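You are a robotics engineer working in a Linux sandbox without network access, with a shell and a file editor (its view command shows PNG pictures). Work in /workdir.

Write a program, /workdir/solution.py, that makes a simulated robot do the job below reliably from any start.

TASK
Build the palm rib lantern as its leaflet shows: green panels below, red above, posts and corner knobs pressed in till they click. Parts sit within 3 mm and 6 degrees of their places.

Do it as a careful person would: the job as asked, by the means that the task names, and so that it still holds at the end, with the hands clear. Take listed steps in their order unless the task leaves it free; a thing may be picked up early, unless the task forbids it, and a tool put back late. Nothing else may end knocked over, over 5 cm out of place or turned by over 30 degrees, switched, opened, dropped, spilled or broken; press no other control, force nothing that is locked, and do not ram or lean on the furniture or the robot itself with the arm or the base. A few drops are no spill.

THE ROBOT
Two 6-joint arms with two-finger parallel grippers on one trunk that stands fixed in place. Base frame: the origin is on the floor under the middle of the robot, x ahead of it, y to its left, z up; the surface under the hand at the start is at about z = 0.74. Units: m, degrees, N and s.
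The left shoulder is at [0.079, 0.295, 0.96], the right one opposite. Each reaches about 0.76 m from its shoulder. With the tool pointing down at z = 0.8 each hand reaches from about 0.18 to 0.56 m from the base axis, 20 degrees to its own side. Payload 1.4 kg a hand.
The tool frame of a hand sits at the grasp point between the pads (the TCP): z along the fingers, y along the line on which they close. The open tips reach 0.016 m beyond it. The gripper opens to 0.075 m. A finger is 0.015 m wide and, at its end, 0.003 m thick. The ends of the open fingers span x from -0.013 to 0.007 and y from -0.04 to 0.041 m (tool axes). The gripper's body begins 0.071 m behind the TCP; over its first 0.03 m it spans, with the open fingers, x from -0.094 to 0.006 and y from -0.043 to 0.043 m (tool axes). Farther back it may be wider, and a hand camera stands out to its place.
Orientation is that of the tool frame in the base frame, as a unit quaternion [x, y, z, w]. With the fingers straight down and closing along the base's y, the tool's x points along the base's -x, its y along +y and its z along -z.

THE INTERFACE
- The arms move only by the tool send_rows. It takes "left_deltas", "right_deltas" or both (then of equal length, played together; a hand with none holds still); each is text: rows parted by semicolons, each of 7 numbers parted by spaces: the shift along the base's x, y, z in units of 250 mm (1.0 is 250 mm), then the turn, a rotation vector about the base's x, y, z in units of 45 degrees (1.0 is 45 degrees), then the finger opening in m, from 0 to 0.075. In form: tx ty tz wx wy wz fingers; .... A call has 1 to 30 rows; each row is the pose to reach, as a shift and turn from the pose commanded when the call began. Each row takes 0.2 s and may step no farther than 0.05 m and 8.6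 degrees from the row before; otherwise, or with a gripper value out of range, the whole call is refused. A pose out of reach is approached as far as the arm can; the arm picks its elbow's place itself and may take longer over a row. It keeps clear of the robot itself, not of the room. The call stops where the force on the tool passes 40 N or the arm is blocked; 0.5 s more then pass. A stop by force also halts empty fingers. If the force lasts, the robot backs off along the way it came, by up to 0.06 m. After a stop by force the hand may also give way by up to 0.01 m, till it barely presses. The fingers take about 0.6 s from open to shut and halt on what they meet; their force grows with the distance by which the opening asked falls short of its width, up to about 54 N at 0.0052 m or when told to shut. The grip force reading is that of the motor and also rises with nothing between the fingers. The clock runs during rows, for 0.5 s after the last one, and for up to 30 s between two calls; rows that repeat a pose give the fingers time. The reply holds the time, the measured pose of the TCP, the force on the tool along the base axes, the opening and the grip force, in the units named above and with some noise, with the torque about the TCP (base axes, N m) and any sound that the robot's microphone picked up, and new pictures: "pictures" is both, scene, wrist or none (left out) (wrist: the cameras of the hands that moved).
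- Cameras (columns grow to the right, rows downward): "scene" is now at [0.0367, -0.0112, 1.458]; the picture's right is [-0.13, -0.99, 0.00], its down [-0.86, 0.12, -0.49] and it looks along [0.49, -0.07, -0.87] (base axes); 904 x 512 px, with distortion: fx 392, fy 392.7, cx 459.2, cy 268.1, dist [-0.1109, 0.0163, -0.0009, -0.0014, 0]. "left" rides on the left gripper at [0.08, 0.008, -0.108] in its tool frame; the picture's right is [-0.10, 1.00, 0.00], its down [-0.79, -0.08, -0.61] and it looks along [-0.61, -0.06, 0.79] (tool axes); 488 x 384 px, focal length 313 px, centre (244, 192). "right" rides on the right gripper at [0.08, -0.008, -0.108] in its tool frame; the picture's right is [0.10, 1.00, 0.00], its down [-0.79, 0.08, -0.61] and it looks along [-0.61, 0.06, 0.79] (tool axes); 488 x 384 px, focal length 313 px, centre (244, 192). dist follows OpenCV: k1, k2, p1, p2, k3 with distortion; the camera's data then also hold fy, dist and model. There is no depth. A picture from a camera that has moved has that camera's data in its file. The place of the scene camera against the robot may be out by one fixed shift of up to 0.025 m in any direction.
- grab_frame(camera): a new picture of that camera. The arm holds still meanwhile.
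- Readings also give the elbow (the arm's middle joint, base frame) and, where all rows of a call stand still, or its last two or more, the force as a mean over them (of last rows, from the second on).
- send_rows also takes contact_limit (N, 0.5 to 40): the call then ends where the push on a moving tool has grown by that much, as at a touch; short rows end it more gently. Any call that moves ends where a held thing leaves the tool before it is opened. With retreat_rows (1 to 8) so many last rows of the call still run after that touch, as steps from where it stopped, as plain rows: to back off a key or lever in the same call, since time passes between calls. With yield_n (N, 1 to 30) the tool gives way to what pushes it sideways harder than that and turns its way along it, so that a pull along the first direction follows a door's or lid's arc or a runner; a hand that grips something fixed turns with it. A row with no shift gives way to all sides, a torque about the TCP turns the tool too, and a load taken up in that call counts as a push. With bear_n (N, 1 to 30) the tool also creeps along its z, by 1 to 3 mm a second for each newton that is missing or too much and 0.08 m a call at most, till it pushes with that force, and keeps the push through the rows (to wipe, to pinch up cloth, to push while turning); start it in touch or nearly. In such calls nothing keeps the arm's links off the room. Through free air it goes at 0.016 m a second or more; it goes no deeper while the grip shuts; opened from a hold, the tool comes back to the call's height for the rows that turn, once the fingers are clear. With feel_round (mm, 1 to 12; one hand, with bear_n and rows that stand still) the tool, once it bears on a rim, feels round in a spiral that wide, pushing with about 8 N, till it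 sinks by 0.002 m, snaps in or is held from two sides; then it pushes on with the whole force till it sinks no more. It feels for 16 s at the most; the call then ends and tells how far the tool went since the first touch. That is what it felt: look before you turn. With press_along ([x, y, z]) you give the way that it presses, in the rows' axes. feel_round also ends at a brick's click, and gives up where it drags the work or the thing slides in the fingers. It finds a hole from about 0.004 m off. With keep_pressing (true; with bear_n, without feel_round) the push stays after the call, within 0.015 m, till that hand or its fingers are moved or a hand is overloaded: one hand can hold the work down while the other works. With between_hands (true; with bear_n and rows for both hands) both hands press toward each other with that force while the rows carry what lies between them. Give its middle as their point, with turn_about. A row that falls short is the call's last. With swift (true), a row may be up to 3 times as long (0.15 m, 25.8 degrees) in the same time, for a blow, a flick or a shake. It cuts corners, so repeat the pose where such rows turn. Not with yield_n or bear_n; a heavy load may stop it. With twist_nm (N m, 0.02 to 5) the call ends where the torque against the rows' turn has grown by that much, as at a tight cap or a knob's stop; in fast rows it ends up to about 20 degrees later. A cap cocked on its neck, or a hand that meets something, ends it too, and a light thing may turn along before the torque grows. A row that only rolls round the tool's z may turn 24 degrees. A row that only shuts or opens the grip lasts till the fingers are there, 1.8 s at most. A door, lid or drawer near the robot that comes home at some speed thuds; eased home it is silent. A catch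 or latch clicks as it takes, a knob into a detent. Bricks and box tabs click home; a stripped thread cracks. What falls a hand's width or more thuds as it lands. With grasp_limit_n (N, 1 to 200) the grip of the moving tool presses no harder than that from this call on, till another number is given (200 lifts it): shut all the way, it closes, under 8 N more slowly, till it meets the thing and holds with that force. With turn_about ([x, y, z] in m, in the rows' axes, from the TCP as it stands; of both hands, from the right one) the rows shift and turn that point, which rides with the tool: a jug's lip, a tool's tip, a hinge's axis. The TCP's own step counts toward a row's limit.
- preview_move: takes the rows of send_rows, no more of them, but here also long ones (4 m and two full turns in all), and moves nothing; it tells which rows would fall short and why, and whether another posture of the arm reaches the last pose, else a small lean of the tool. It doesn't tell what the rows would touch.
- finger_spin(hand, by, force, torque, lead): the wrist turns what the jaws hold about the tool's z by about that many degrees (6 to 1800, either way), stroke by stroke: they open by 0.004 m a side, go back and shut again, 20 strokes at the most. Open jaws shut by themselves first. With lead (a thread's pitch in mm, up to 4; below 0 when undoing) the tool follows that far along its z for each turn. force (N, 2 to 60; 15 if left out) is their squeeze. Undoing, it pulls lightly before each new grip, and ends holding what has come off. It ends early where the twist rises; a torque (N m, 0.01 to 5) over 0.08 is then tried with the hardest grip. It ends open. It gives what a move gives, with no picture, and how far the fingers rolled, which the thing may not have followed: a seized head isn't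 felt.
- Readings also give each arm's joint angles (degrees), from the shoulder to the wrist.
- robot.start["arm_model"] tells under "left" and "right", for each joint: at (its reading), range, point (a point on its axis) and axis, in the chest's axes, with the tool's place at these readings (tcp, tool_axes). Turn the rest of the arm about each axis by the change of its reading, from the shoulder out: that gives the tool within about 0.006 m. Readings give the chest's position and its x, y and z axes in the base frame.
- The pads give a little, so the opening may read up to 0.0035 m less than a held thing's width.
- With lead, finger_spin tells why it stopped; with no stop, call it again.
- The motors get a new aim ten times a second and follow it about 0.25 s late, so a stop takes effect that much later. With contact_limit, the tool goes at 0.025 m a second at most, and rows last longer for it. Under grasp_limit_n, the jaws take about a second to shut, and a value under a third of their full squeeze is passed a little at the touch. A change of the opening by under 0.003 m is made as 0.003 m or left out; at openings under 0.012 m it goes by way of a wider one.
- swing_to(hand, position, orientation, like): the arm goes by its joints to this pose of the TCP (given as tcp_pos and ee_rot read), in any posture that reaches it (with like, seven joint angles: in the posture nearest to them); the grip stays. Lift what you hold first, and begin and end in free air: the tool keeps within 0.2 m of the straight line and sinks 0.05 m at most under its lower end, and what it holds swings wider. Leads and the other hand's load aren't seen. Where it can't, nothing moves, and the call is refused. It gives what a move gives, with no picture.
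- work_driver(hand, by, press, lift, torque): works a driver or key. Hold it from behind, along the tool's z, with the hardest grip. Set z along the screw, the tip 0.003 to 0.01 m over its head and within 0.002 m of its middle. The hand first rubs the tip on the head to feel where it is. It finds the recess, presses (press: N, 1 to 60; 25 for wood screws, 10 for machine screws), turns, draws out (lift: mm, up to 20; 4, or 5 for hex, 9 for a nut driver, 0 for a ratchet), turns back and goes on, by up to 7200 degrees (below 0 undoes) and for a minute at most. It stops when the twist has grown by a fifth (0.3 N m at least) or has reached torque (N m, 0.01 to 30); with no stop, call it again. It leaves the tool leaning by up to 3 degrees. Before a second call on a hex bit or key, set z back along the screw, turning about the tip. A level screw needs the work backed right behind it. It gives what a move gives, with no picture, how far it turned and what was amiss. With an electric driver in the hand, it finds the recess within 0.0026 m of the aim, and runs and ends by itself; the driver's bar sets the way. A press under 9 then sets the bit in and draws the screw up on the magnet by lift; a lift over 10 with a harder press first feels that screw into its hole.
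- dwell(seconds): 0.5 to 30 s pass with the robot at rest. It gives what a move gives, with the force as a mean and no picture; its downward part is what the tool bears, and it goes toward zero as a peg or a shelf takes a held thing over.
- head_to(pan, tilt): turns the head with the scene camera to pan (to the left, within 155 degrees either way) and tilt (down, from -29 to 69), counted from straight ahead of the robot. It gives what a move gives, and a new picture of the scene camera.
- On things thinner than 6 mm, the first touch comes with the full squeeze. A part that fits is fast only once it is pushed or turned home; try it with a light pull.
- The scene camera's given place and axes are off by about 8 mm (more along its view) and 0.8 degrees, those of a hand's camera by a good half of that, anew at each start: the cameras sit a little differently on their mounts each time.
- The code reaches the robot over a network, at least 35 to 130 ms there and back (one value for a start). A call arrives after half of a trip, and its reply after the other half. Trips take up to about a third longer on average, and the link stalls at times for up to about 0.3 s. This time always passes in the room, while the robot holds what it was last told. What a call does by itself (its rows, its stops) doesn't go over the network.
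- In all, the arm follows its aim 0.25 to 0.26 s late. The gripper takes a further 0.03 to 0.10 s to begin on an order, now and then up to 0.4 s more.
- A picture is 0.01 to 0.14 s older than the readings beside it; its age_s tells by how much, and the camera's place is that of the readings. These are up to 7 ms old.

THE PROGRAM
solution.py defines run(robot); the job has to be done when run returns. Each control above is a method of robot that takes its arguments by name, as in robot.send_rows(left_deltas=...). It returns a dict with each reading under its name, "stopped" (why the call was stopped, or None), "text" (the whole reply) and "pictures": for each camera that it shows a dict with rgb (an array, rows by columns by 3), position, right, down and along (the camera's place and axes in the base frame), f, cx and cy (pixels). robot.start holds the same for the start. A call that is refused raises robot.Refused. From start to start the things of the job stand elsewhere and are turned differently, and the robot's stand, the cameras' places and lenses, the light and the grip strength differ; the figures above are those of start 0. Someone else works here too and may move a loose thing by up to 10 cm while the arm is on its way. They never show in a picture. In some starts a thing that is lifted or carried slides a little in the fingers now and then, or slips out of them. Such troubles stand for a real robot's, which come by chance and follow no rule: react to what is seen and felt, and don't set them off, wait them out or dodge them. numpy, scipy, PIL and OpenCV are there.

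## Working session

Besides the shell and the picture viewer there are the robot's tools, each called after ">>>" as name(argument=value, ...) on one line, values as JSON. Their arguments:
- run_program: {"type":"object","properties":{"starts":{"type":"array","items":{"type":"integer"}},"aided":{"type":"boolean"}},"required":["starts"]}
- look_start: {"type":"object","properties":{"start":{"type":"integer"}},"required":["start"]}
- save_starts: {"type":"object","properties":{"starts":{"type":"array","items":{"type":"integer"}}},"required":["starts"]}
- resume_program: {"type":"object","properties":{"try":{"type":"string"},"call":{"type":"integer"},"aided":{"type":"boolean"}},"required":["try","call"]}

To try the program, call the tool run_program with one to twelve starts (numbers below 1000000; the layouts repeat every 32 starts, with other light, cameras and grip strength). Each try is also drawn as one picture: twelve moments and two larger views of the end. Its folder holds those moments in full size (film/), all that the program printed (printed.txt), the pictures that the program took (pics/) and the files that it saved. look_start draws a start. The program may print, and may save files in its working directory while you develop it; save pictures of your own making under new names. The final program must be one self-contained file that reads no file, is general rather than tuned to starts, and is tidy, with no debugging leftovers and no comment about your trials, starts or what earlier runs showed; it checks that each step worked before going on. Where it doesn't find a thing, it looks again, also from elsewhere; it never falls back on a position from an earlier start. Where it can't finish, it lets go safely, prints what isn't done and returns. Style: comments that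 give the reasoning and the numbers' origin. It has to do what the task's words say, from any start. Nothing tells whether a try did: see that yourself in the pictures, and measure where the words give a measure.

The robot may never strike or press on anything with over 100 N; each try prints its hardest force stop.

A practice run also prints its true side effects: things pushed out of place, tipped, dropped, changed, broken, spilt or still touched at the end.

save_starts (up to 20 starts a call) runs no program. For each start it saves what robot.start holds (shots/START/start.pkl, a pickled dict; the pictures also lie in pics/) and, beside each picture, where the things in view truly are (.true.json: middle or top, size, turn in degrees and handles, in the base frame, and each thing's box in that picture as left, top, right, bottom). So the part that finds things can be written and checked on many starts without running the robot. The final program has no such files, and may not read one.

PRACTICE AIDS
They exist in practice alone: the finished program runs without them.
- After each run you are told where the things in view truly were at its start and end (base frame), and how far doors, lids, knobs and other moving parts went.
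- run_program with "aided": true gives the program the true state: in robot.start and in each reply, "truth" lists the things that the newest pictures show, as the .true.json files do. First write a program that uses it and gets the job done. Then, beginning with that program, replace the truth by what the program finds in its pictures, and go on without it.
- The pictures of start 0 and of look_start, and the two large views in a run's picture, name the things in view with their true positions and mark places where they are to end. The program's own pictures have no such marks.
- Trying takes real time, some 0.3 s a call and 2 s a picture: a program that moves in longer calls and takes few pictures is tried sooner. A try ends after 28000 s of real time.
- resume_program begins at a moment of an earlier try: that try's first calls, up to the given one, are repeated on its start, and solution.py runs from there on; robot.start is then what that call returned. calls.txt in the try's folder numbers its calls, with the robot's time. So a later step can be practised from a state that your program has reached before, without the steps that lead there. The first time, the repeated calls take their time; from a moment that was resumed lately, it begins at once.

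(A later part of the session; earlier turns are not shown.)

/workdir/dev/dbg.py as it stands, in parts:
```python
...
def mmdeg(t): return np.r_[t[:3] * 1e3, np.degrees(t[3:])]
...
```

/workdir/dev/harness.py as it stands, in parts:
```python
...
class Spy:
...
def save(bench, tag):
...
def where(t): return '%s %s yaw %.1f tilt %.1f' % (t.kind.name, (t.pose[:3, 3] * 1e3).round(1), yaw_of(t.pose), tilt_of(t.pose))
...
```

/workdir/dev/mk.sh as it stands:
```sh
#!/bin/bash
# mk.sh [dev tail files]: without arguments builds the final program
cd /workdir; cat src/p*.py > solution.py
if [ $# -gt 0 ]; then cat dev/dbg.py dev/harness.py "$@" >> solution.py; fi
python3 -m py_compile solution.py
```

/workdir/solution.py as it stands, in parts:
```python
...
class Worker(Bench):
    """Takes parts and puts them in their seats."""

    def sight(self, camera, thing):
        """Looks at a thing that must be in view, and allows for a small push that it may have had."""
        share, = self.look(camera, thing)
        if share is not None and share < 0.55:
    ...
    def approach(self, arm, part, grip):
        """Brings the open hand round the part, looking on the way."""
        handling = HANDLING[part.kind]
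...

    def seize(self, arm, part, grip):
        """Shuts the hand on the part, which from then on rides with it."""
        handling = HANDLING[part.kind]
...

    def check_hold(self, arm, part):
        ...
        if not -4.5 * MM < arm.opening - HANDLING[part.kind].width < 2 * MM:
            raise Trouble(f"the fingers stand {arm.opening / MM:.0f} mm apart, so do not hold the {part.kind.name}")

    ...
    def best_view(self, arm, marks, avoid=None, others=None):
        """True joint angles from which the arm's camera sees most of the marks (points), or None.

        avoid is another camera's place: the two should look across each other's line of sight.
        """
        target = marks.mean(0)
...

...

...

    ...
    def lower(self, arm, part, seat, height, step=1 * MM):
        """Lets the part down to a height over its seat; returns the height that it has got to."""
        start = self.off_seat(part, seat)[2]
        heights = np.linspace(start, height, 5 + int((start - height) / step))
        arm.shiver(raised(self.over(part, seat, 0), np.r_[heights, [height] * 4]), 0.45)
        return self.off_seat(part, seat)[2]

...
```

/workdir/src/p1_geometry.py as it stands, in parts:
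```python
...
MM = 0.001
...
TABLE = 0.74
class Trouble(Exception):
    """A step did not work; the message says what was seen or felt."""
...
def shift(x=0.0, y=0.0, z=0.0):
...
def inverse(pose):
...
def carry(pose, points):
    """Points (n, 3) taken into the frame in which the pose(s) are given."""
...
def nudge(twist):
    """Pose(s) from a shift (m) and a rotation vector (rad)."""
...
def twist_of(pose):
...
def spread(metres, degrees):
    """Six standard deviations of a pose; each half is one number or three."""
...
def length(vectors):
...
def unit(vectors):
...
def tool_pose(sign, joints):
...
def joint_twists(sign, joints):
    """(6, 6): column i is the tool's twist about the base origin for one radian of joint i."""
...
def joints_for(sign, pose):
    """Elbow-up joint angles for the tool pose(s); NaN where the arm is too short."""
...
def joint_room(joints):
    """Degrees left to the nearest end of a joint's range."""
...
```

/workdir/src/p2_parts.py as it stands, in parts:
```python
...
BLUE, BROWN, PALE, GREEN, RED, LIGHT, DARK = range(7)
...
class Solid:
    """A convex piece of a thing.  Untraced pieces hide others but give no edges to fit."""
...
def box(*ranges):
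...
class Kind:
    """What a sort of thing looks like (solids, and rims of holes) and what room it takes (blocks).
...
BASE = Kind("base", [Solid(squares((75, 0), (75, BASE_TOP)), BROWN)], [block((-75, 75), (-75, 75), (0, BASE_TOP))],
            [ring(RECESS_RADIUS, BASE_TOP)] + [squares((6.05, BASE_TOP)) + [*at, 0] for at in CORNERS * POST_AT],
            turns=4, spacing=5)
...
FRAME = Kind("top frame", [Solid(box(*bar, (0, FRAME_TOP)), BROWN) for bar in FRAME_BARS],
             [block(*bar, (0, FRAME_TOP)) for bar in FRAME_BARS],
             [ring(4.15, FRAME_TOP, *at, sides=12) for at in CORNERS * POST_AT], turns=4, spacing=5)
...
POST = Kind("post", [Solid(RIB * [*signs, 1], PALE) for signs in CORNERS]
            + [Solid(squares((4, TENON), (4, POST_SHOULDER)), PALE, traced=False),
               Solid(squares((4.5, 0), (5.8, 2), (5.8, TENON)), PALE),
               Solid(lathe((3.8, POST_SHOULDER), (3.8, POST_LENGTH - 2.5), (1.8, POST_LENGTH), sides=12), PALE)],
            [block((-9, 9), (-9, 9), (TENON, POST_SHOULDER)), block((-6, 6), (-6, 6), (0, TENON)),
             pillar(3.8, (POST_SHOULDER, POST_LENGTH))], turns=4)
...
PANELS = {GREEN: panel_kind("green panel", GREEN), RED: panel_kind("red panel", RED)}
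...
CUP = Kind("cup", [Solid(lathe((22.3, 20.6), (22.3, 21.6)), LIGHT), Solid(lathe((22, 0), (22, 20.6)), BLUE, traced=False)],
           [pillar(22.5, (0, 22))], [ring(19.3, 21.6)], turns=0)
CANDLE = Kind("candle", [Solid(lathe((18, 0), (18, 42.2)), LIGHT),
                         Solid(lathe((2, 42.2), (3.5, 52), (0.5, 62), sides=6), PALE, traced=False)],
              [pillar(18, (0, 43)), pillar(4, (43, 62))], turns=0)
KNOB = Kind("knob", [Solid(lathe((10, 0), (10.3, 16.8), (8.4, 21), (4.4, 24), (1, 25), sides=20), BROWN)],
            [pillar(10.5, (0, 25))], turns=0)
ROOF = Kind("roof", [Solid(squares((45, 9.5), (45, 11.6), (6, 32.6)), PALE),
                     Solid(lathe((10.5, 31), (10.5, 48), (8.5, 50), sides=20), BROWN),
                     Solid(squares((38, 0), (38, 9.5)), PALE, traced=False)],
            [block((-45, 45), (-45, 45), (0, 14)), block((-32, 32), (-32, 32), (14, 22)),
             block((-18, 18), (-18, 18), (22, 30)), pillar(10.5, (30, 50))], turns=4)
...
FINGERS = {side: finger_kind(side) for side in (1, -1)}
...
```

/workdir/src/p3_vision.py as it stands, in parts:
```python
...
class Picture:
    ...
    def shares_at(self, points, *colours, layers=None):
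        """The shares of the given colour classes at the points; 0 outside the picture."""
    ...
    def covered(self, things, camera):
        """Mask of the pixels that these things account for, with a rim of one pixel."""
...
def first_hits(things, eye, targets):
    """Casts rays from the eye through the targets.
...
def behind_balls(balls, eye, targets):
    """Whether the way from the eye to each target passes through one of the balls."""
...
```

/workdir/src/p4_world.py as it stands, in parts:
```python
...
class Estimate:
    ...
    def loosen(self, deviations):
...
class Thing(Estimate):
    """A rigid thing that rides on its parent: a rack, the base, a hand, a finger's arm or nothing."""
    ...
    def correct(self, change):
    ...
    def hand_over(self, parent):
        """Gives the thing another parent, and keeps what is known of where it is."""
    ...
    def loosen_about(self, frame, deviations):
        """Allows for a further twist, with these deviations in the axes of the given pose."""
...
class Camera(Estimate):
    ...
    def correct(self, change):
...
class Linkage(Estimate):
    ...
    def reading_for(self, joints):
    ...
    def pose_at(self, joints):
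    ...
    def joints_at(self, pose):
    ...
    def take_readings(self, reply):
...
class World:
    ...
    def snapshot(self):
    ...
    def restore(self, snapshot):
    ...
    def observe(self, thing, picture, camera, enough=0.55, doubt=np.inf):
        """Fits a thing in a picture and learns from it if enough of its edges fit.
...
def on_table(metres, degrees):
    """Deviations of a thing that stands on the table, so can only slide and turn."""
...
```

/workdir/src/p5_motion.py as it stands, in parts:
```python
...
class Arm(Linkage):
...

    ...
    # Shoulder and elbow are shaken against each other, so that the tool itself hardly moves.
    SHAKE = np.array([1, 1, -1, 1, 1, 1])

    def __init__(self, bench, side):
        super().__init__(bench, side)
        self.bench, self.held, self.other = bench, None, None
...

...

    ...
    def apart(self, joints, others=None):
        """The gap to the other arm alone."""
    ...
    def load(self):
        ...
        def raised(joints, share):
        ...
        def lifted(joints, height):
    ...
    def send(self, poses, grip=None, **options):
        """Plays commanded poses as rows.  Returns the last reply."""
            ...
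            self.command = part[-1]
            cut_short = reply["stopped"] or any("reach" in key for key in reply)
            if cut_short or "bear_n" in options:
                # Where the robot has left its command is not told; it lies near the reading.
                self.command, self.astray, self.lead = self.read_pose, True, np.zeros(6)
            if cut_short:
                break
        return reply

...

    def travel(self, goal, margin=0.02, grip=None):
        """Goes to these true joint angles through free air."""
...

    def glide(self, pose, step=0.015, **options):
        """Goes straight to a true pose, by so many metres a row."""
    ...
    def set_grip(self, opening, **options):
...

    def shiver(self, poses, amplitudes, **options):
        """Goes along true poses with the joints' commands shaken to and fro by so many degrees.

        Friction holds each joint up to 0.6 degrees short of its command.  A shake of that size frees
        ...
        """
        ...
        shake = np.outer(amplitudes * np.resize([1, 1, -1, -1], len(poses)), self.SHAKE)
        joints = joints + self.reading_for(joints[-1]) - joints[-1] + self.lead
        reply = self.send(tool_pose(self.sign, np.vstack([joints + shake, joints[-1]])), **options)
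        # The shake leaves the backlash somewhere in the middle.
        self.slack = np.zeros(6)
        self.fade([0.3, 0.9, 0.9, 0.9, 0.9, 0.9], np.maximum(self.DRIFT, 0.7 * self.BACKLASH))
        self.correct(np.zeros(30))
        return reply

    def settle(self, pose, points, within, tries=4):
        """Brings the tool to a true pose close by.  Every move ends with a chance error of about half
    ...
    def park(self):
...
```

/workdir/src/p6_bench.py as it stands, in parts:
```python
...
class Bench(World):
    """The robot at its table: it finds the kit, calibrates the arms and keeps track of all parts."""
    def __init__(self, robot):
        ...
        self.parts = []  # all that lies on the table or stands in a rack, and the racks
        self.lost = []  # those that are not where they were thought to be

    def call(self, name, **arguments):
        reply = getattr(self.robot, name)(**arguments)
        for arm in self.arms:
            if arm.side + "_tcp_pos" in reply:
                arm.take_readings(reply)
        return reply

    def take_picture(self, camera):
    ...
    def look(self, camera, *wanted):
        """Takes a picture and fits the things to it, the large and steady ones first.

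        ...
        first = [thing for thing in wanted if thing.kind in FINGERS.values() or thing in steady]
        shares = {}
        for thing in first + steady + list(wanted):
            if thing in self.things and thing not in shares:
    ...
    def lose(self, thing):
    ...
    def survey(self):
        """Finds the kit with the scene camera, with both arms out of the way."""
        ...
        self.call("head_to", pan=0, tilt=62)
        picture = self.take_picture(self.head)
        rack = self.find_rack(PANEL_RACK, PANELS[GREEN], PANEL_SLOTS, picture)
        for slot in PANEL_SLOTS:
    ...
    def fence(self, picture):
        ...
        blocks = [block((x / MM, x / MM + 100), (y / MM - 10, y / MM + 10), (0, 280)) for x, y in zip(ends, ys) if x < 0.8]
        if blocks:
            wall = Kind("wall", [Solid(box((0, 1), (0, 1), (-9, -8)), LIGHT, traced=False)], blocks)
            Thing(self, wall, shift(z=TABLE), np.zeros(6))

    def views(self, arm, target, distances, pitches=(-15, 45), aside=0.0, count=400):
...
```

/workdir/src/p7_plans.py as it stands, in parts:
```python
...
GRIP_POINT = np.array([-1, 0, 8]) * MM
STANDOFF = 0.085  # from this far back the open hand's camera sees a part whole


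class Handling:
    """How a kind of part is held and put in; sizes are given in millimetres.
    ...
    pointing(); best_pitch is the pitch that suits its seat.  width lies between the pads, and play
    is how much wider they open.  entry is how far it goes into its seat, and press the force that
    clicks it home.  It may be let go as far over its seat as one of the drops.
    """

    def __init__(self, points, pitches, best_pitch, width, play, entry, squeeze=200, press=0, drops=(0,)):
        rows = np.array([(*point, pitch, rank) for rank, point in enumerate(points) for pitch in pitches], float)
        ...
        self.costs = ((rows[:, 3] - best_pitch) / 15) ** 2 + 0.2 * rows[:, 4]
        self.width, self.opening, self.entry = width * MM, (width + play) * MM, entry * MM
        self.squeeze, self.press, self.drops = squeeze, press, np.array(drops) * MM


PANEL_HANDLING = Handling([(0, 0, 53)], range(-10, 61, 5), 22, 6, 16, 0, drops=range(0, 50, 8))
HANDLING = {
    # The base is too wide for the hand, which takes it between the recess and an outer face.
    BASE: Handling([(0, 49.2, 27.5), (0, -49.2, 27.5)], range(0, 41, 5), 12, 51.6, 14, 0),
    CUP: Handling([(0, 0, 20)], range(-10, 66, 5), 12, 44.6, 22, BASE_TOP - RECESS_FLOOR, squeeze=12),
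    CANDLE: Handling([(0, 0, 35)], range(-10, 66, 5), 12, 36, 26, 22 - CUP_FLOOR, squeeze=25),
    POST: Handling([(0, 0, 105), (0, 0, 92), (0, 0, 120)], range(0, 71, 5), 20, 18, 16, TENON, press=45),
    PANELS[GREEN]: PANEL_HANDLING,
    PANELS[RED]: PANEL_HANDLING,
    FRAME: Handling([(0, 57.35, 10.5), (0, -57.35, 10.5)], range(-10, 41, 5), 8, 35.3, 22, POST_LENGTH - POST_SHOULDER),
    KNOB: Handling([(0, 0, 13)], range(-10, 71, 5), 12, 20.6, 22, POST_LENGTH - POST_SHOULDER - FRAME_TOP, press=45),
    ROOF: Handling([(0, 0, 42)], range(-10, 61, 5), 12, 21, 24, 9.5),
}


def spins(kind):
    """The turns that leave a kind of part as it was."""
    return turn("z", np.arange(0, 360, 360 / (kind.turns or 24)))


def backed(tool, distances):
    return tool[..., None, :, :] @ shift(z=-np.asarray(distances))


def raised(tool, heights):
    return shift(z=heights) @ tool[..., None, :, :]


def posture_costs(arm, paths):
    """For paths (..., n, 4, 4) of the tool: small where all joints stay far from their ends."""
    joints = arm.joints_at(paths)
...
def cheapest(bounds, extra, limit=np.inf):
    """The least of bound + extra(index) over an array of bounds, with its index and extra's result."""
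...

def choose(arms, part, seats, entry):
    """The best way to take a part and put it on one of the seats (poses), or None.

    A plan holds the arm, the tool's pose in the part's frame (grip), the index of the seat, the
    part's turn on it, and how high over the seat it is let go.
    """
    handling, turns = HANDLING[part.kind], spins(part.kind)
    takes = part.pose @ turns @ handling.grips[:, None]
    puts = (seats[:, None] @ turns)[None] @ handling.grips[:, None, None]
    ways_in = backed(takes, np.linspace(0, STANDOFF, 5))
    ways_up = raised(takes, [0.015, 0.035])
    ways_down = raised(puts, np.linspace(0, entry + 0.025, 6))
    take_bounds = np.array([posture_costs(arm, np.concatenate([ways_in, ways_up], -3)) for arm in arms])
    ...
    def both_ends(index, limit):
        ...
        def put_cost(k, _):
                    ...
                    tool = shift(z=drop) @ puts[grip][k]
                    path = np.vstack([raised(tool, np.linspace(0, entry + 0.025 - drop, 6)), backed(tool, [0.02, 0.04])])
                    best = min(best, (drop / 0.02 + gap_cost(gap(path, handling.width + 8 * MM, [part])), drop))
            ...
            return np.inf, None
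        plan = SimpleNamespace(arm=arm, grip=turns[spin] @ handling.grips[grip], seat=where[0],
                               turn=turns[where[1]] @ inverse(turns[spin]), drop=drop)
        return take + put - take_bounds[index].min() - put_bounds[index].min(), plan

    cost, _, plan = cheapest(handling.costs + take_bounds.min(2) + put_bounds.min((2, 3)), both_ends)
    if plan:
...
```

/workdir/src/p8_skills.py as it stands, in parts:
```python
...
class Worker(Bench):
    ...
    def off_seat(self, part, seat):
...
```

>>> resume_program(try="021_start0", call=133)

```text
start 0: the program crashed; ended at 386 s after 3 calls; force stops 0; side effects: ln post0 is still touched; picture: runs/023_start0/film.png
truly, at the start (base frame, m): lantern base middle [0.534, 0.07, 0.752], turned 92.0 degrees; candle cup middle [0.294, 0.237, 0.751], turned 137.0 degrees; battery candle middle [0.288, 0.161, 0.771], turned -117.0 degrees; green woven panel middle [0.385, 0.419, 0.776], turned -90.0 degrees; green woven panel middle [0.435, 0.291, 0.776], turned -90.0 degrees; green woven panel middle [0.535, 0.419, 0.776], turned -90.0 degrees; green woven panel middle [0.485, 0.291, 0.776], turned -90.0 degrees; red woven panel middle [0.435, 0.419, 0.776], turned -90.0 degrees; red woven panel middle [0.385, 0.291, 0.776], turned -90.0 degrees; red woven panel middle [0.485, 0.419, 0.776], turned -90.0 degrees; red woven panel middle [0.535, 0.291, 0.776], turned -90.0 degrees; top frame middle [0.416, -0.385, 0.745], turned -151.0 degrees; lantern roof middle [0.38, -0.051, 0.765], turned -97.0 degrees; grooved post middle [0.55, -0.085, 0.829], turned -90.0 degrees; corner knob middle [0.324, -0.148, 0.752], turned -127.0 degrees; grooved post middle [0.55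, -0.135, 0.829], turned -90.0 degrees
truly, at the end (base frame, m): lantern base middle [0.37, 0.075, 0.752], turned 92.0 degrees; candle cup middle [0.371, 0.075, 0.767], turned 109.0 degrees; battery candle middle [0.371, 0.074, 0.791], turned -121.0 degrees; green woven panel middle [0.385, 0.419, 0.776], turned -90.0 degrees; green woven panel middle [0.435, 0.291, 0.776], turned -90.0 degrees; green woven panel middle [0.535, 0.419, 0.776], turned -90.0 degrees; green woven panel middle [0.485, 0.291, 0.776], turned -90.0 degrees; red woven panel middle [0.435, 0.419, 0.776], turned -90.0 degrees; red woven panel middle [0.385, 0.291, 0.776], turned -90.0 degrees; red woven panel middle [0.485, 0.419, 0.776], turned -90.0 degrees; red woven panel middle [0.535, 0.291, 0.776], turned -90.0 degrees; top frame middle [0.416, -0.385, 0.745], turned -151.0 degrees; lantern roof middle [0.379, -0.052, 0.765], turned -95.0 degrees; grooved post middle [0.426, 0.135, 0.829], turned 2.0 degrees; corner knob middle [0.324, -0.148, 0.752], turned -127.0 degrees; grooved post middle [0.55, -0.135, 0.829], turned -90.0 degrees
10 [0.06 4.07 2.74 7.46 1.53 0.51] [-32.01 -40.39 -62.31]
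18 [ 0.11  7.33  4.93 13.43  2.76  0.91] [ -61.19  -76.76 -101.48]
21 [ 0.13  8.56  5.75 15.66  3.22  1.07] [ -72.65  -91.   -113.6 ]
30 [ 0.19 12.22  8.21 22.38  4.59  1.52] [-107.76 -134.66 -141.48]
   #134 send_rows {'stopped': 'stopped in row 30 (right hand): the arm was blocked; the commanded pose is now the measured one', 'heard': 'snap', 'stops so far': 1, 'stopped in row 30 (right hand)': 'the arm was blocked; the commanded pose is now the measured one'}
slow None [-2.5, -2.6, 3.0] [ 3.48  2.94 -1.02  0.38 -1.01  0.62]
   #135 send_rows {'stops so far': 1}
back [-4.54, -4.34, 0.58] [2.9, 1.5, 3.5] [ 2.7   2.81 -0.3   0.54 -0.61  0.72]
Traceback (most recent call last):
  File "solution.py", line 1642, in run
    show('fast', a.send(cmd([7, 14, 21, 28, 28])))
                 ~~~~~~^^^^^^^^^^^^^^^^^^^^^^^^^^
  File "solution.py", line 1069, in send
    reply = self.bench.call("send_rows", **{self.side + "_deltas": text}, **options)
  File "solution.py", line 1178, in call
    reply = getattr(self.robot, name)(**arguments)
  File "solution.py", line 1606, in f
    o = getattr(s.r, name)(**kw); s.n += 1; s.t = o.get('t', s.t); s.last = o
Refused: row 1 steps farther than a row can; nothing moved
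```

```bash
cd /workdir; cat > dev/x3.py <<'EOF'
def run(robot):
    b = load('/workdir/runs/021_start0/ck_0133_low.pkl', robot); b.__class__ = Worker
    a = b.arms[1]; part = a.held; seat = b.seat
    K = np.array([80, 80, 80, 10, 10, 10.]); q0 = a.read.copy(); P0 = a.read_pose.copy()
    at = carry(a.read_pose, GRIP_POINT[None])[0]; d = unit(np.r_[-.06, -.06, -1])
    def dq(F): return np.degrees(joint_twists(a.sign, q0).T @ np.r_[F * d, np.cross(at, F * d)] / K)
    def cmd(fs): return tool_pose(a.sign, np.array([q0 + dq(f) for f in fs]))
    def show(tag, o): print(tag, o.get('right_mean force'), o['right_wrist_force'], mmdeg(b.off_seat(part, seat)))
    for F in (14, 17, 20, 23, 30, 38, 48):
        up = np.linspace(0, F, 12)[1:]
        show(F, a.send(cmd(np.r_[up, [F] * 4, up[::-1], 0, 0])))
        if a.astray: break
    for c in b.cams: b.look(c, b.base, part)
EOF
dev/mk.sh dev/x3.py
```

```text
(no output)
```

>>> resume_program(try="021_start0", call=133)

```text
start 0: the program ran to its end; ended at 406 s after 7 calls; force stops 0; side effects: ln post0 is still touched; picture: runs/024_start0/film.png
truly, at the start (base frame, m): lantern base middle [0.534, 0.07, 0.752], turned 92.0 degrees; candle cup middle [0.294, 0.237, 0.751], turned 137.0 degrees; battery candle middle [0.288, 0.161, 0.771], turned -117.0 degrees; green woven panel middle [0.385, 0.419, 0.776], turned -90.0 degrees; green woven panel middle [0.435, 0.291, 0.776], turned -90.0 degrees; green woven panel middle [0.535, 0.419, 0.776], turned -90.0 degrees; green woven panel middle [0.485, 0.291, 0.776], turned -90.0 degrees; red woven panel middle [0.435, 0.419, 0.776], turned -90.0 degrees; red woven panel middle [0.385, 0.291, 0.776], turned -90.0 degrees; red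 woven panel middle [0.485, 0.419, 0.776], turned -90.0 degrees; red woven panel middle [0.535, 0.291, 0.776], turned -90.0 degrees; top frame middle [0.416, -0.385, 0.745], turned -151.0 degrees; lantern roof middle [0.38, -0.051, 0.765], turned -97.0 degrees; grooved post middle [0.55, -0.085, 0.829], turned -90.0 degrees; corner knob middle [0.324, -0.148, 0.752], turned -127.0 degrees; grooved post middle [0.55, -0.135, 0.829], turned -90.0 degrees
truly, at the end (base frame, m): lantern base middle [0.37, 0.075, 0.752], turned 92.0 degrees; candle cup middle [0.37, 0.075, 0.767], turned 109.0 degrees; battery candle middle [0.371, 0.075, 0.791], turned -121.0 degrees; green woven panel middle [0.385, 0.419, 0.776], turned -90.0 degrees; green woven panel middle [0.435, 0.291, 0.776], turned -90.0 degrees; green woven panel middle [0.535, 0.419, 0.776], turned -90.0 degrees; green woven panel middle [0.485, 0.291, 0.776], turned -90.0 degrees; red woven panel middle [0.435, 0.419, 0.776], turned -90.0 degrees; red woven panel middle [0.385, 0.291, 0.776], turned -90.0 degrees; red woven panel middle [0.485, 0.419, 0.776], turned -90.0 degrees; red woven panel middle [0.535, 0.291, 0.776], turned -90.0 degrees; top frame middle [0.416, -0.385, 0.745], turned -151.0 degrees; lantern roof middle [0.379, -0.052, 0.765], turned -95.0 degrees; grooved post middle [0.426, 0.135, 0.829], turned 2.0 degrees; corner knob middle [0.324, -0.148, 0.752], turned -127.0 degrees; grooved post middle [0.55, -0.135, 0.829], turned -90.0 degrees
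14 None [3.9, 4.1, -0.4] [ 1.96  1.29  2.08  0.17 -0.6   0.33]
17 None [-4.9, -4.6, -1.9] [ 1.72  1.52  1.23  0.26 -0.54  0.22]
   #136 send_rows {'heard': 'snap'}
20 None [-2.0, -3.1, -1.1] [ 2.41  1.61  0.46  0.27 -0.65  0.38]
23 None [-2.1, -2.5, -0.6] [ 2.19  1.83  0.05  0.36 -0.53  0.53]
   #138 send_rows {'stopped': 'stopped in row 14 (right hand): the arm was blocked; the commanded pose is now the measured one', 'stops so far': 1, 'stopped in row 14 (right hand)': 'the arm was blocked; the commanded pose is now the measured one'}
30 None [-1.5, -1.0, 1.9] [ 3.4   2.92 -1.74  0.38 -0.96  0.69]
  look #139 left | base 0.98 [ 0.6 -0.1 -0.5  0.1 -0.   0.2] | post 0.95 [-0.4 -2.5  0.2 -0.2 -0.1 -0. ]
  look #140 right | base 1.0 [-0.   0.7 -0.3  0.2 -0.1  0.2] | post 0.88 [ 0.1 -0.2 -0.1 -0.1 -0.   0.1]
```

```bash
cd /workdir; python3 - <<'EOF'
s=open('src/p5_motion.py').read()
s=s.replace('''    SHAKE = np.array([1, 1, -1, 1, 1, 1])
''','''    SHAKE = np.array([1, 1, -1, 1, 1, 1])
    # N m per radian, from the torques read against the joints' lag while pressing.
    STIFFNESS = np.array([80, 80, 80, 10, 10, 10])
''')
s=s.replace('''    def shiver(self, poses, amplitudes, **options):
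        """Goes along true poses with the joints' commands shaken to and fro by so many degrees.
''','''    def strain(self, force):
        """How far the joints' commands must run ahead for the tool to push with this force.

        The wrist is so soft that a command straight down would bend it and shove the work aside.
        """
        wrench = np.r_[force, np.cross(self.read_pose[:3, 3], force)]
        return np.degrees(joint_twists(self.sign, self.read).T @ wrench / self.STIFFNESS)

    def pulse(self, force):
        """Pushes with a force that swells and ebbs in one call; a strained arm at rest counts as blocked."""
        swell = np.r_[1:11, 10:-1:-1, 0] / 10
        return self.send(tool_pose(self.sign, joints_for(self.sign, self.command) + np.outer(swell, self.strain(force))))

    def shiver(self, poses, amplitudes, push=0.0):
        """Goes along true poses with the joints' commands shaken to and fro by so many degrees, and
        bearing down with so many newtons.
''')
s=s.replace('''        joints = joints + self.reading_for(joints[-1]) - joints[-1] + self.lead
        reply = self.send(tool_pose(self.sign, np.vstack([joints + shake, joints[-1]])), **options)
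''','''        joints = joints + self.reading_for(joints[-1]) - joints[-1] + self.lead + self.strain(-push * Z)
        self.send(tool_pose(self.sign, np.vstack([joints + shake, joints[-1]])))
''')
s=s.replace('''        self.correct(np.zeros(30))
        return reply
''','''        self.correct(np.zeros(30))
''')
s=s.replace("def travel(self, goal, margin=0.02, grip=None)","def travel(self, goal, margin=0.03, grip=None)")
s=s.replace('''            cut_short = reply["stopped"] or any("reach" in key for key in reply)
            if cut_short or "bear_n" in options:
                # Where the robot has left its command is not told; it lies near the reading.
                self.command, self.astray, self.lead = self.read_pose, True, np.zeros(6)
            if cut_short:
                break
''','''            if reply["stopped"] or any("reach" in key for key in reply):
                # Where the robot has left its command is not told; it lies near the reading.
                self.command, self.astray, self.lead = self.read_pose, True, np.zeros(6)
                break
''')
open('src/p5_motion.py','w').write(s)

s=open('src/p6_bench.py').read()
s=s.replace('''        self.lost = []  # those that are not where they were thought to be
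''','''        self.lost = []  # those that are not where they were thought to be
        self.sounds = []
        self.wall = None
''')
s=s.replace('''                arm.take_readings(reply)
        return reply''','''                arm.take_readings(reply)
        self.sounds.append(reply.get("heard", ""))
        return reply''')
s=s.replace('''        picture = self.take_picture(self.head)
        rack =''','''        picture = self.overview = self.take_picture(self.head)
        rack =''')
s=s.replace('''        if blocks:
            wall = Kind("wall", [Solid(box((0, 1), (0, 1), (-9, -8)), LIGHT, traced=False)], blocks)
            Thing(self, wall, shift(z=TABLE), np.zeros(6))
''','''        kind = Kind("wall", [Solid(box((0, 1), (0, 1), (-9, -8)), LIGHT, traced=False)], blocks)
        self.wall = self.wall or Thing(self, kind, shift(z=TABLE), np.zeros(6))
        self.wall.kind = kind

    def bare(self, points, ignoring=()):
        """Whether the last overview shows bare table at the points, or one of the ignored things."""
        picture = self.overview
        layers = np.maximum(picture.shares[BLUE], cv2.dilate(picture.covered(ignoring, self.head.pose), np.ones((5, 5))))
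        return picture.shares_at(carry(inverse(self.head.pose), points), 0, layers=layers[None])[0] > 0.5
''')
open('src/p6_bench.py','w').write(s)

s=open('src/p7_plans.py').read()
s=s.replace('''    is how much wider they open.  entry is how far it goes into its seat, and press the force that
    clicks it home.  It may be let go as far over its seat as one of the drops.''','''    is how much wider they open.  A part may be let go as far over its seat as one of the drops.''')
s=s.replace("width, play, entry, squeeze=200, press=0, drops=(0,)","width, play, squeeze=200, drops=(0,)")
s=s.replace("        self.width, self.opening, self.entry = width * MM, (width + play) * MM, entry * MM\n        self.squeeze, self.press, self.drops = squeeze, press, np.array(drops) * MM",
"        self.width, self.opening = width * MM, (width + play) * MM\n        self.squeeze, self.drops = squeeze, np.array(drops) * MM")
old=s[s.index("PANEL_HANDLING = "):s.index("def spins")]
new='''HANDLING = {
    # The base is too wide for the hand, which takes it between the recess and an outer face.
    BASE: Handling([(0, 49.2, 27.5), (0, -49.2, 27.5)], range(0, 41, 5), 12, 51.6, 14),
    CUP: Handling([(0, 0, 20)], range(-10, 66, 5), 12, 44.6, 22, squeeze=12),
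    CANDLE: Handling([(0, 0, 35)], range(-10, 66, 5), 12, 36, 26, squeeze=25),
    # At 10 degrees the fingertips are right under the wrist, which is best for pressing.
    POST: Handling([(0, 0, 105), (0, 0, 92), (0, 0, 120)], range(0, 71, 5), 12, 18, 16),
    # At 22 degrees the hand follows a lower panel farthest down between the posts.
    PANELS[GREEN]: Handling([(0, 0, 53)], range(-10, 61, 5), 22, 6, 16, drops=range(0, 50, 8)),
    PANELS[RED]: Handling([(0, 0, 53)], range(-10, 61, 5), 22, 6, 16, drops=range(0, 20, 8)),
    FRAME: Handling([(0, 57.35, 10.5), (0, -57.35, 10.5)], range(-10, 41, 5), 8, 35.3, 22),
    KNOB: Handling([(0, 0, 13)], range(-10, 71, 5), 12, 20.6, 22),
    ROOF: Handling([(0, 0, 42)], range(-10, 61, 5), 12, 21, 24),
}


class Seat:
    """A place for a part, on a parent or on the table.  entry is how far over it the part first
    meets something."""

    def __init__(self, parent, local, entry=0.0):
        self.parent, self.local, self.entry = parent, local, entry

    @property
    def pose(self):
        return self.local if self.parent is None else self.parent.pose @ self.local


'''
s=s.replace(old,new)
s=s.replace("STANDOFF = 0.085  # from this far back the open hand's camera sees a part whole\n","STANDOFF = 0.085  # from this far back the open hand's camera sees a part whole\nHOVER = 0.018  # a carried part stops this far over its seat's mouth\n")
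s=s.replace('''def choose(arms, part, seats, entry):
    """The best way to take a part and put it on one of the seats (poses), or None.

    A plan holds the arm, the tool's pose in the part's frame (grip), the index of the seat, the
    part's turn on it, and how high over the seat it is let go.
    """
    handling, turns = HANDLING[part.kind], spins(part.kind)
''','''def choose(arms, part, seats, limit=np.inf):
    """The best way to take a part and put it on one of the seats, or None if none is under the limit.

    A plan holds the part, the arm, the tool's pose in the part's frame (grip), the seat as given
    (goal) and as turned for this grip, and how high over it the part is let go.
    """
    handling, turns, top = HANDLING[part.kind], spins(part.kind), seats[0].entry + HOVER
''')
s=s.replace("puts = (seats[:, None] @ turns)[None]","puts = (np.array([seat.pose for seat in seats])[:, None] @ turns)[None]")
s=s.replace("np.linspace(0, entry + 0.025, 6)","np.linspace(0, top, 4)").replace("np.linspace(0, entry + 0.025 - drop, 6)","np.linspace(0, top - drop, 6)")
s=s.replace('''        plan = SimpleNamespace(arm=arm, grip=turns[spin] @ handling.grips[grip], seat=where[0],
                               turn=turns[where[1]] @ inverse(turns[spin]), drop=drop)
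''','''        goal = seats[where[0]]
        plan = SimpleNamespace(part=part, arm=arm, grip=turns[spin] @ handling.grips[grip], goal=goal, drop=drop,
                               seat=Seat(goal.parent, goal.local @ turns[where[1]] @ inverse(turns[spin]), goal.entry))
''')
s=s.replace("put_bounds.min((2, 3)), both_ends)","put_bounds.min((2, 3)), both_ends, limit)")
open('src/p7_plans.py','w').write(s)
EOF
cat > dev/x0.py <<'EOF'
def run(robot):
    b = Bench(Spy(robot)); b.survey(); save(b, 'survey'); print(len(b.lost))
EOF
cat > src/p8_skills.py <<'EOF'


# ------------------------------------------------------------------------- taking and putting

def foot_of(kind):
    """A dozen points round a part's lower end."""
    foot = kind.cloud[kind.cloud[:, 2] < 0.02]
    return foot[::len(foot) // 12]


class Worker(Bench):
    """Takes parts and puts them in their seats."""

    def sight(self, camera, thing, frame, deviations):
        """Looks at a thing; if it does not fit, allows for a move by these deviations about the frame.

        Returns whether it is there, or None if it is hidden.
        """
        share, = self.look(camera, thing)
        if share is None or share >= 0.55:
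            return share and True
        before = self.snapshot()
        thing.loosen_about(frame, deviations)
        if (self.observe(thing, self.picture, camera, enough=0.7) or 0) >= 0.7:
            return True
        self.restore(before)
        return False

    def best_view(self, arm, marks, avoid=None, others=None):
        """True joint angles from which the arm's camera sees most of the marks (points), or None.

        avoid is another camera's place: the two should look across each other's line of sight.
        """
        target = marks.mean(0)
        views = self.views(arm, target, (0.2, 0.4), (10, 75), 0.4, 1200)
        views = views[arm.apart(views, others) > 0.025]
        cameras = arm.pose_at(views) @ arm.camera.given
        sights = unit(cameras[:, :3, 3] - target)
        costs = length(cameras[:, :3, 3] - target) / 0.1 + np.maximum(25 - joint_room(views), 0) / 20 + 2 * sights[:, 2] ** 2
        if avoid is not None:
            costs += 4 * (sights @ unit(avoid - target)) ** 2
        things, blinds = [thing for thing in self.things if thing.parent is not arm], arm.other.blinds()
        own = [SimpleNamespace(kind=kind, pose=shift(y=side * 0.0375)) for side, kind in FINGERS.items()]

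        def hindrance(index, limit):
            eye, to_tool = cameras[index][:3, 3], arm.camera.given @ inverse(cameras[index])
            hidden = first_hits(own, arm.camera.given[:3, 3], carry(to_tool, marks))[0] < 1
            if 6 * hidden.mean() < limit:
                hidden |= (first_hits(things, eye, marks)[0] < 0.96) | behind_balls(blinds, eye, marks)
            if 6 * hidden.mean() > limit or arm.gaps(views[index], 0.075, others=others)[0] < 0.025:
                return np.inf, None
            return 6 * hidden.mean(), views[index]

        return cheapest(np.where(costs.argsort().argsort() < 150, costs, np.inf), hindrance)[2]

    # ---- taking

    def approach(self, plan):
        """Brings the open hand round the part, looking on the way."""
        arm, part = plan.arm, plan.part
        planned = part.pose
        arm.travel(arm.joints_at(backed(part.pose @ plan.grip, [STANDOFF])[0]), grip=HANDLING[part.kind].opening)
        for distance in (0.03, 0, None):
            if self.sight(arm.camera, part, shift(*part.pose[:3, 3]), on_table(0.012, 8)) is False:
                self.lose(part)
            if part in self.lost or length(part.pose[:3, 3] - planned[:3, 3]) > 0.01:
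                raise Trouble(f"the {part.kind.name} is not where it was")
            if distance is not None:
                arm.glide(backed(part.pose @ plan.grip, [distance])[0])
        arm.settle(part.pose @ plan.grip, GRIP_POINT[None], 1.2 * MM, tries=2)

    def seize(self, plan):
        """Shuts the hand on the part, which from then on rides with it."""
        arm, part = plan.arm, plan.part
        arm.set_grip(0, grasp_limit_n=HANDLING[part.kind].squeeze)
        self.check_hold(arm, part)
        # The pads centre the part and square it up; its place between them stays as it was.
        pads = shift(*GRIP_POINT)
        off = twist_of(inverse(arm.pose @ pads) @ part.pose @ plan.grip @ pads)
        part.put(arm, pads @ nudge(off * [1, 0, 1, 0, 1, 0]) @ inverse(plan.grip @ pads), np.zeros(6))
        part.loosen_about(arm.pose @ pads, spread([1 * MM, 0.4 * MM, 1 * MM], [1, 1.5, 1]))
        arm.held = part

    def check_hold(self, arm, part):
        # The pads give, so the opening reads up to 3.5 mm under the width.
        if not -4 * MM < arm.opening - HANDLING[part.kind].width < 2 * MM:
            arm.held = None
            part.hand_over(None)
            self.lose(part)
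            raise Trouble(f"the fingers stand {arm.opening / MM:.0f} mm apart, so do not hold the {part.kind.name}")

    def lift(self, arm):
        """Draws the held part straight up till it is free."""
        poses = raised(arm.pose, np.arange(0.02, 0.2, 0.01))
        joints = arm.joints_at(poses)
        joints = joints[np.cumprod(joint_room(joints) > 0) > 0]
        if not len(joints):
            raise Trouble(f"the {arm.held.kind.name} is too far out to be lifted")
        gaps = arm.gaps(joints, load=arm.load())
        arm.glide(poses[np.argmax(np.minimum(gaps, 0.02) - 1e-4 * np.arange(len(gaps)))], step=0.006)
        self.check_hold(arm, arm.held)

    # ---- putting

    def over(self, plan, heights):
        """The tool's poses that hold the part so high over its seat."""
        return shift(z=heights) @ plan.seat.pose @ inverse(plan.part.local)

    def off_seat(self, part, seat):
        return twist_of(inverse(seat.pose) @ part.pose)

    def measure_held(self, plan, cameras):
        """Looks at the seat and at the part, which may have slid and swung between the pads."""
        arm, part, parent = plan.arm, plan.part, plan.seat.parent
        self.check_hold(arm, part)
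        pads = arm.pose @ shift(*GRIP_POINT)
        part.loosen_about(pads, spread([1.5 * MM, 0.1 * MM, 1.5 * MM], [0.3, 1.5, 0.3]))
        seen = []
        for camera in cameras:
            seen.append(self.sight(camera, part, pads, spread([6 * MM, 0.5 * MM, 6 * MM], [3, 10, 3])))
            if parent and self.shares.get(parent) is not None and self.shares[parent] < 0.4:
                raise Trouble(f"the {parent.kind.name} is not where it was")
        if False in seen and True not in seen:
            raise Trouble(f"the {part.kind.name} has shifted in the hand")

    def bring(self, plan):
        """Carries the part to over its seat.  Returns the cameras that can watch it go in."""
        arm, other, top = plan.arm, plan.arm.other, plan.seat.entry + HOVER
        arm.travel(arm.joints_at(self.over(plan, top)))
        self.check_hold(arm, plan.part)
        if plan.seat.parent is None:
            return [arm.camera]
        marks = carry(plan.part.pose, foot_of(plan.part.kind))
        way = arm.joints_at(np.vstack([self.over(plan, np.linspace(0, top, 3)), backed(self.over(plan, plan.drop), [0.04])]))
        view = self.best_view(other, np.vstack([marks, marks - HOVER * Z]), arm.camera.pose[:3, 3], np.nan_to_num(way))
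        if view is None:
            return [arm.camera]
        other.travel(view, grip=0.075)
        return [other.camera, arm.camera]

    def lower(self, plan, height, push=0.0, circle=0.0):
        """Lets the part down to a height over its seat; returns the height that it has got to.

        With circle, it goes round a spiral of that radius on the way, to find a mouth that it missed.
        """
        start = self.off_seat(plan.part, plan.seat)[2]
        count = 24 if circle else 4 + int(min(abs(start - height) / MM, 20))
        poses = self.over(plan, np.r_[np.linspace(start, height, count), [height] * 4])
        along = np.linspace(0, 1, len(poses))
        swerve = circle * np.sin(np.pi * along) * np.exp(6j * np.pi * along)
        plan.arm.shiver(shift(swerve.real, swerve.imag) @ poses, 0.45, push)
        return self.off_seat(plan.part, plan.seat)[2]

    def slide_in(self, plan):
        """Lowers the part by stages, short ones at the mouth; False if it hangs on something.

        The arm gives 0.4 N per millimetre that it is kept from going, so a stage presses but lightly.
        """
        entry = plan.seat.entry
        stages = [entry - depth * MM for depth in (5, 15, 25, 35, 65, 100) if entry - depth * MM > plan.drop + 2 * MM]
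        for height in stages + [plan.drop]:
            allowed = height + (3 * MM if height > entry - 6 * MM else 5 * MM)
            if self.lower(plan, height) > allowed and self.lower(plan, height, push=2, circle=2 * MM) > allowed:
                return False
        return plan.drop > 0 or self.lower(plan, 0, push=2.5) < 2.5 * MM

    def insert(self, plan, cameras):
        arm, entry = plan.arm, plan.seat.entry
        for _ in range(4):
            for height, within in ((entry + 5 * MM, 2 * MM), (entry + 3 * MM, 0.6 * MM)):
                self.measure_held(plan, cameras)
                arm.settle(self.over(plan, height), carry(plan.part.local, foot_of(plan.part.kind)), within)
            if self.slide_in(plan):
                return
            print(f"The {plan.part.kind.name} hangs {self.off_seat(plan.part, plan.seat)[2] / MM:.0f} mm over its seat.")
            arm.glide(self.over(plan, entry + 0.01), step=0.006)
        raise Trouble(f"the {plan.part.kind.name} does not go into its seat")

    def press(self, plan, since):
        """Presses ever harder till a snap is heard after the given call.

        The push leans a little towards the lantern's middle, so that the base cannot tip over its edge.
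        """
        way = unit(-Z + 0.08 * unit((plan.seat.parent.pose[:3, 3] - plan.seat.pose[:3, 3]) * [1, 1, 0]))
        for force in (16, 22, 28, 34, 40, None):
            if any("snap" in sound or "click" in sound for sound in self.sounds[since:]):
                return True
            if force and not plan.arm.astray:
                plan.arm.glide(self.over(plan, 0))
                plan.arm.pulse(force * way)
        return False

    def release(self, plan):
        """Opens the hand and draws it back; the part is taken to stand in its seat."""
        arm, part, seat = plan.arm, plan.part, plan.seat
        arm.glide(self.over(plan, max(self.off_seat(part, seat)[2], 0)))  # unstrained, so that the hand does not spring
        arm.set_grip(HANDLING[part.kind].width + 8 * MM)
        arm.held = None
        local = seat.local if seat.parent else seat.local @ nudge(self.off_seat(part, seat) * [1, 1, 0, 0, 0, 1])
        part.put(seat.parent, local, spread(1 * MM, 1) if seat.parent else on_table(3 * MM, 3))
        arm.glide(backed(arm.pose, [0.04])[0], step=0.008)

    def put(self, plan):
        """Puts the held part in its seat, and looks whether it sits there."""
        part, seat = plan.part, plan.seat
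        cameras = self.bring(plan)
        since = len(self.sounds)
        self.insert(plan, cameras)
        clicked = part.kind not in (POST, KNOB) or self.press(plan, since)
        self.release(plan)
        part.loosen(spread([0, 0, 1.5 * MM * bool(seat.parent)], 0))
        seen = [self.sight(camera, part, part.pose, spread([3 * MM, 3 * MM, 0.015], 4)) for camera in cameras]
        off = self.off_seat(part, seat)
        if False in seen and True not in seen:
            self.lose(part)
            raise Trouble(f"the {part.kind.name} is not to be seen in its seat")
        if seat.parent and (length(off[:3]) > 2.8 * MM or np.degrees(length(off[3:5])) > 4):
            raise Trouble(f"the {part.kind.name} sits {length(off[:3]) / MM:.0f} mm off its seat")
        if not clicked:
            raise Trouble(f"the {part.kind.name} has not clicked")

    def drag(self, plan):
        """Slides the base to its place: held by one side, it is too heavy to be lifted."""
        arm, base = plan.arm, plan.part
        arm.glide(self.over(plan, 1 * MM), step=0.008)
        self.release(plan)
        if not self.sight(arm.camera, base, base.pose, on_table(0.012, 8)):
            self.lose(base)
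            raise Trouble("the base has not come along")

    def carry_out(self, plan):
        plan.arm.other.park()
        self.approach(plan)
        self.seize(plan)
        if plan.part.kind is BASE:
            self.drag(plan)
        else:
            self.lift(plan.arm)
            self.put(plan)
EOF
python3 - <<'EOF'
s=open('/workdir/src/p6_bench.py').read()
s=s.replace("        shares = {}\n","        shares = self.shares = {}\n")
open('/workdir/src/p6_bench.py','w').write(s)
EOF
dev/mk.sh dev/x0.py
```

```text
(no output)
```

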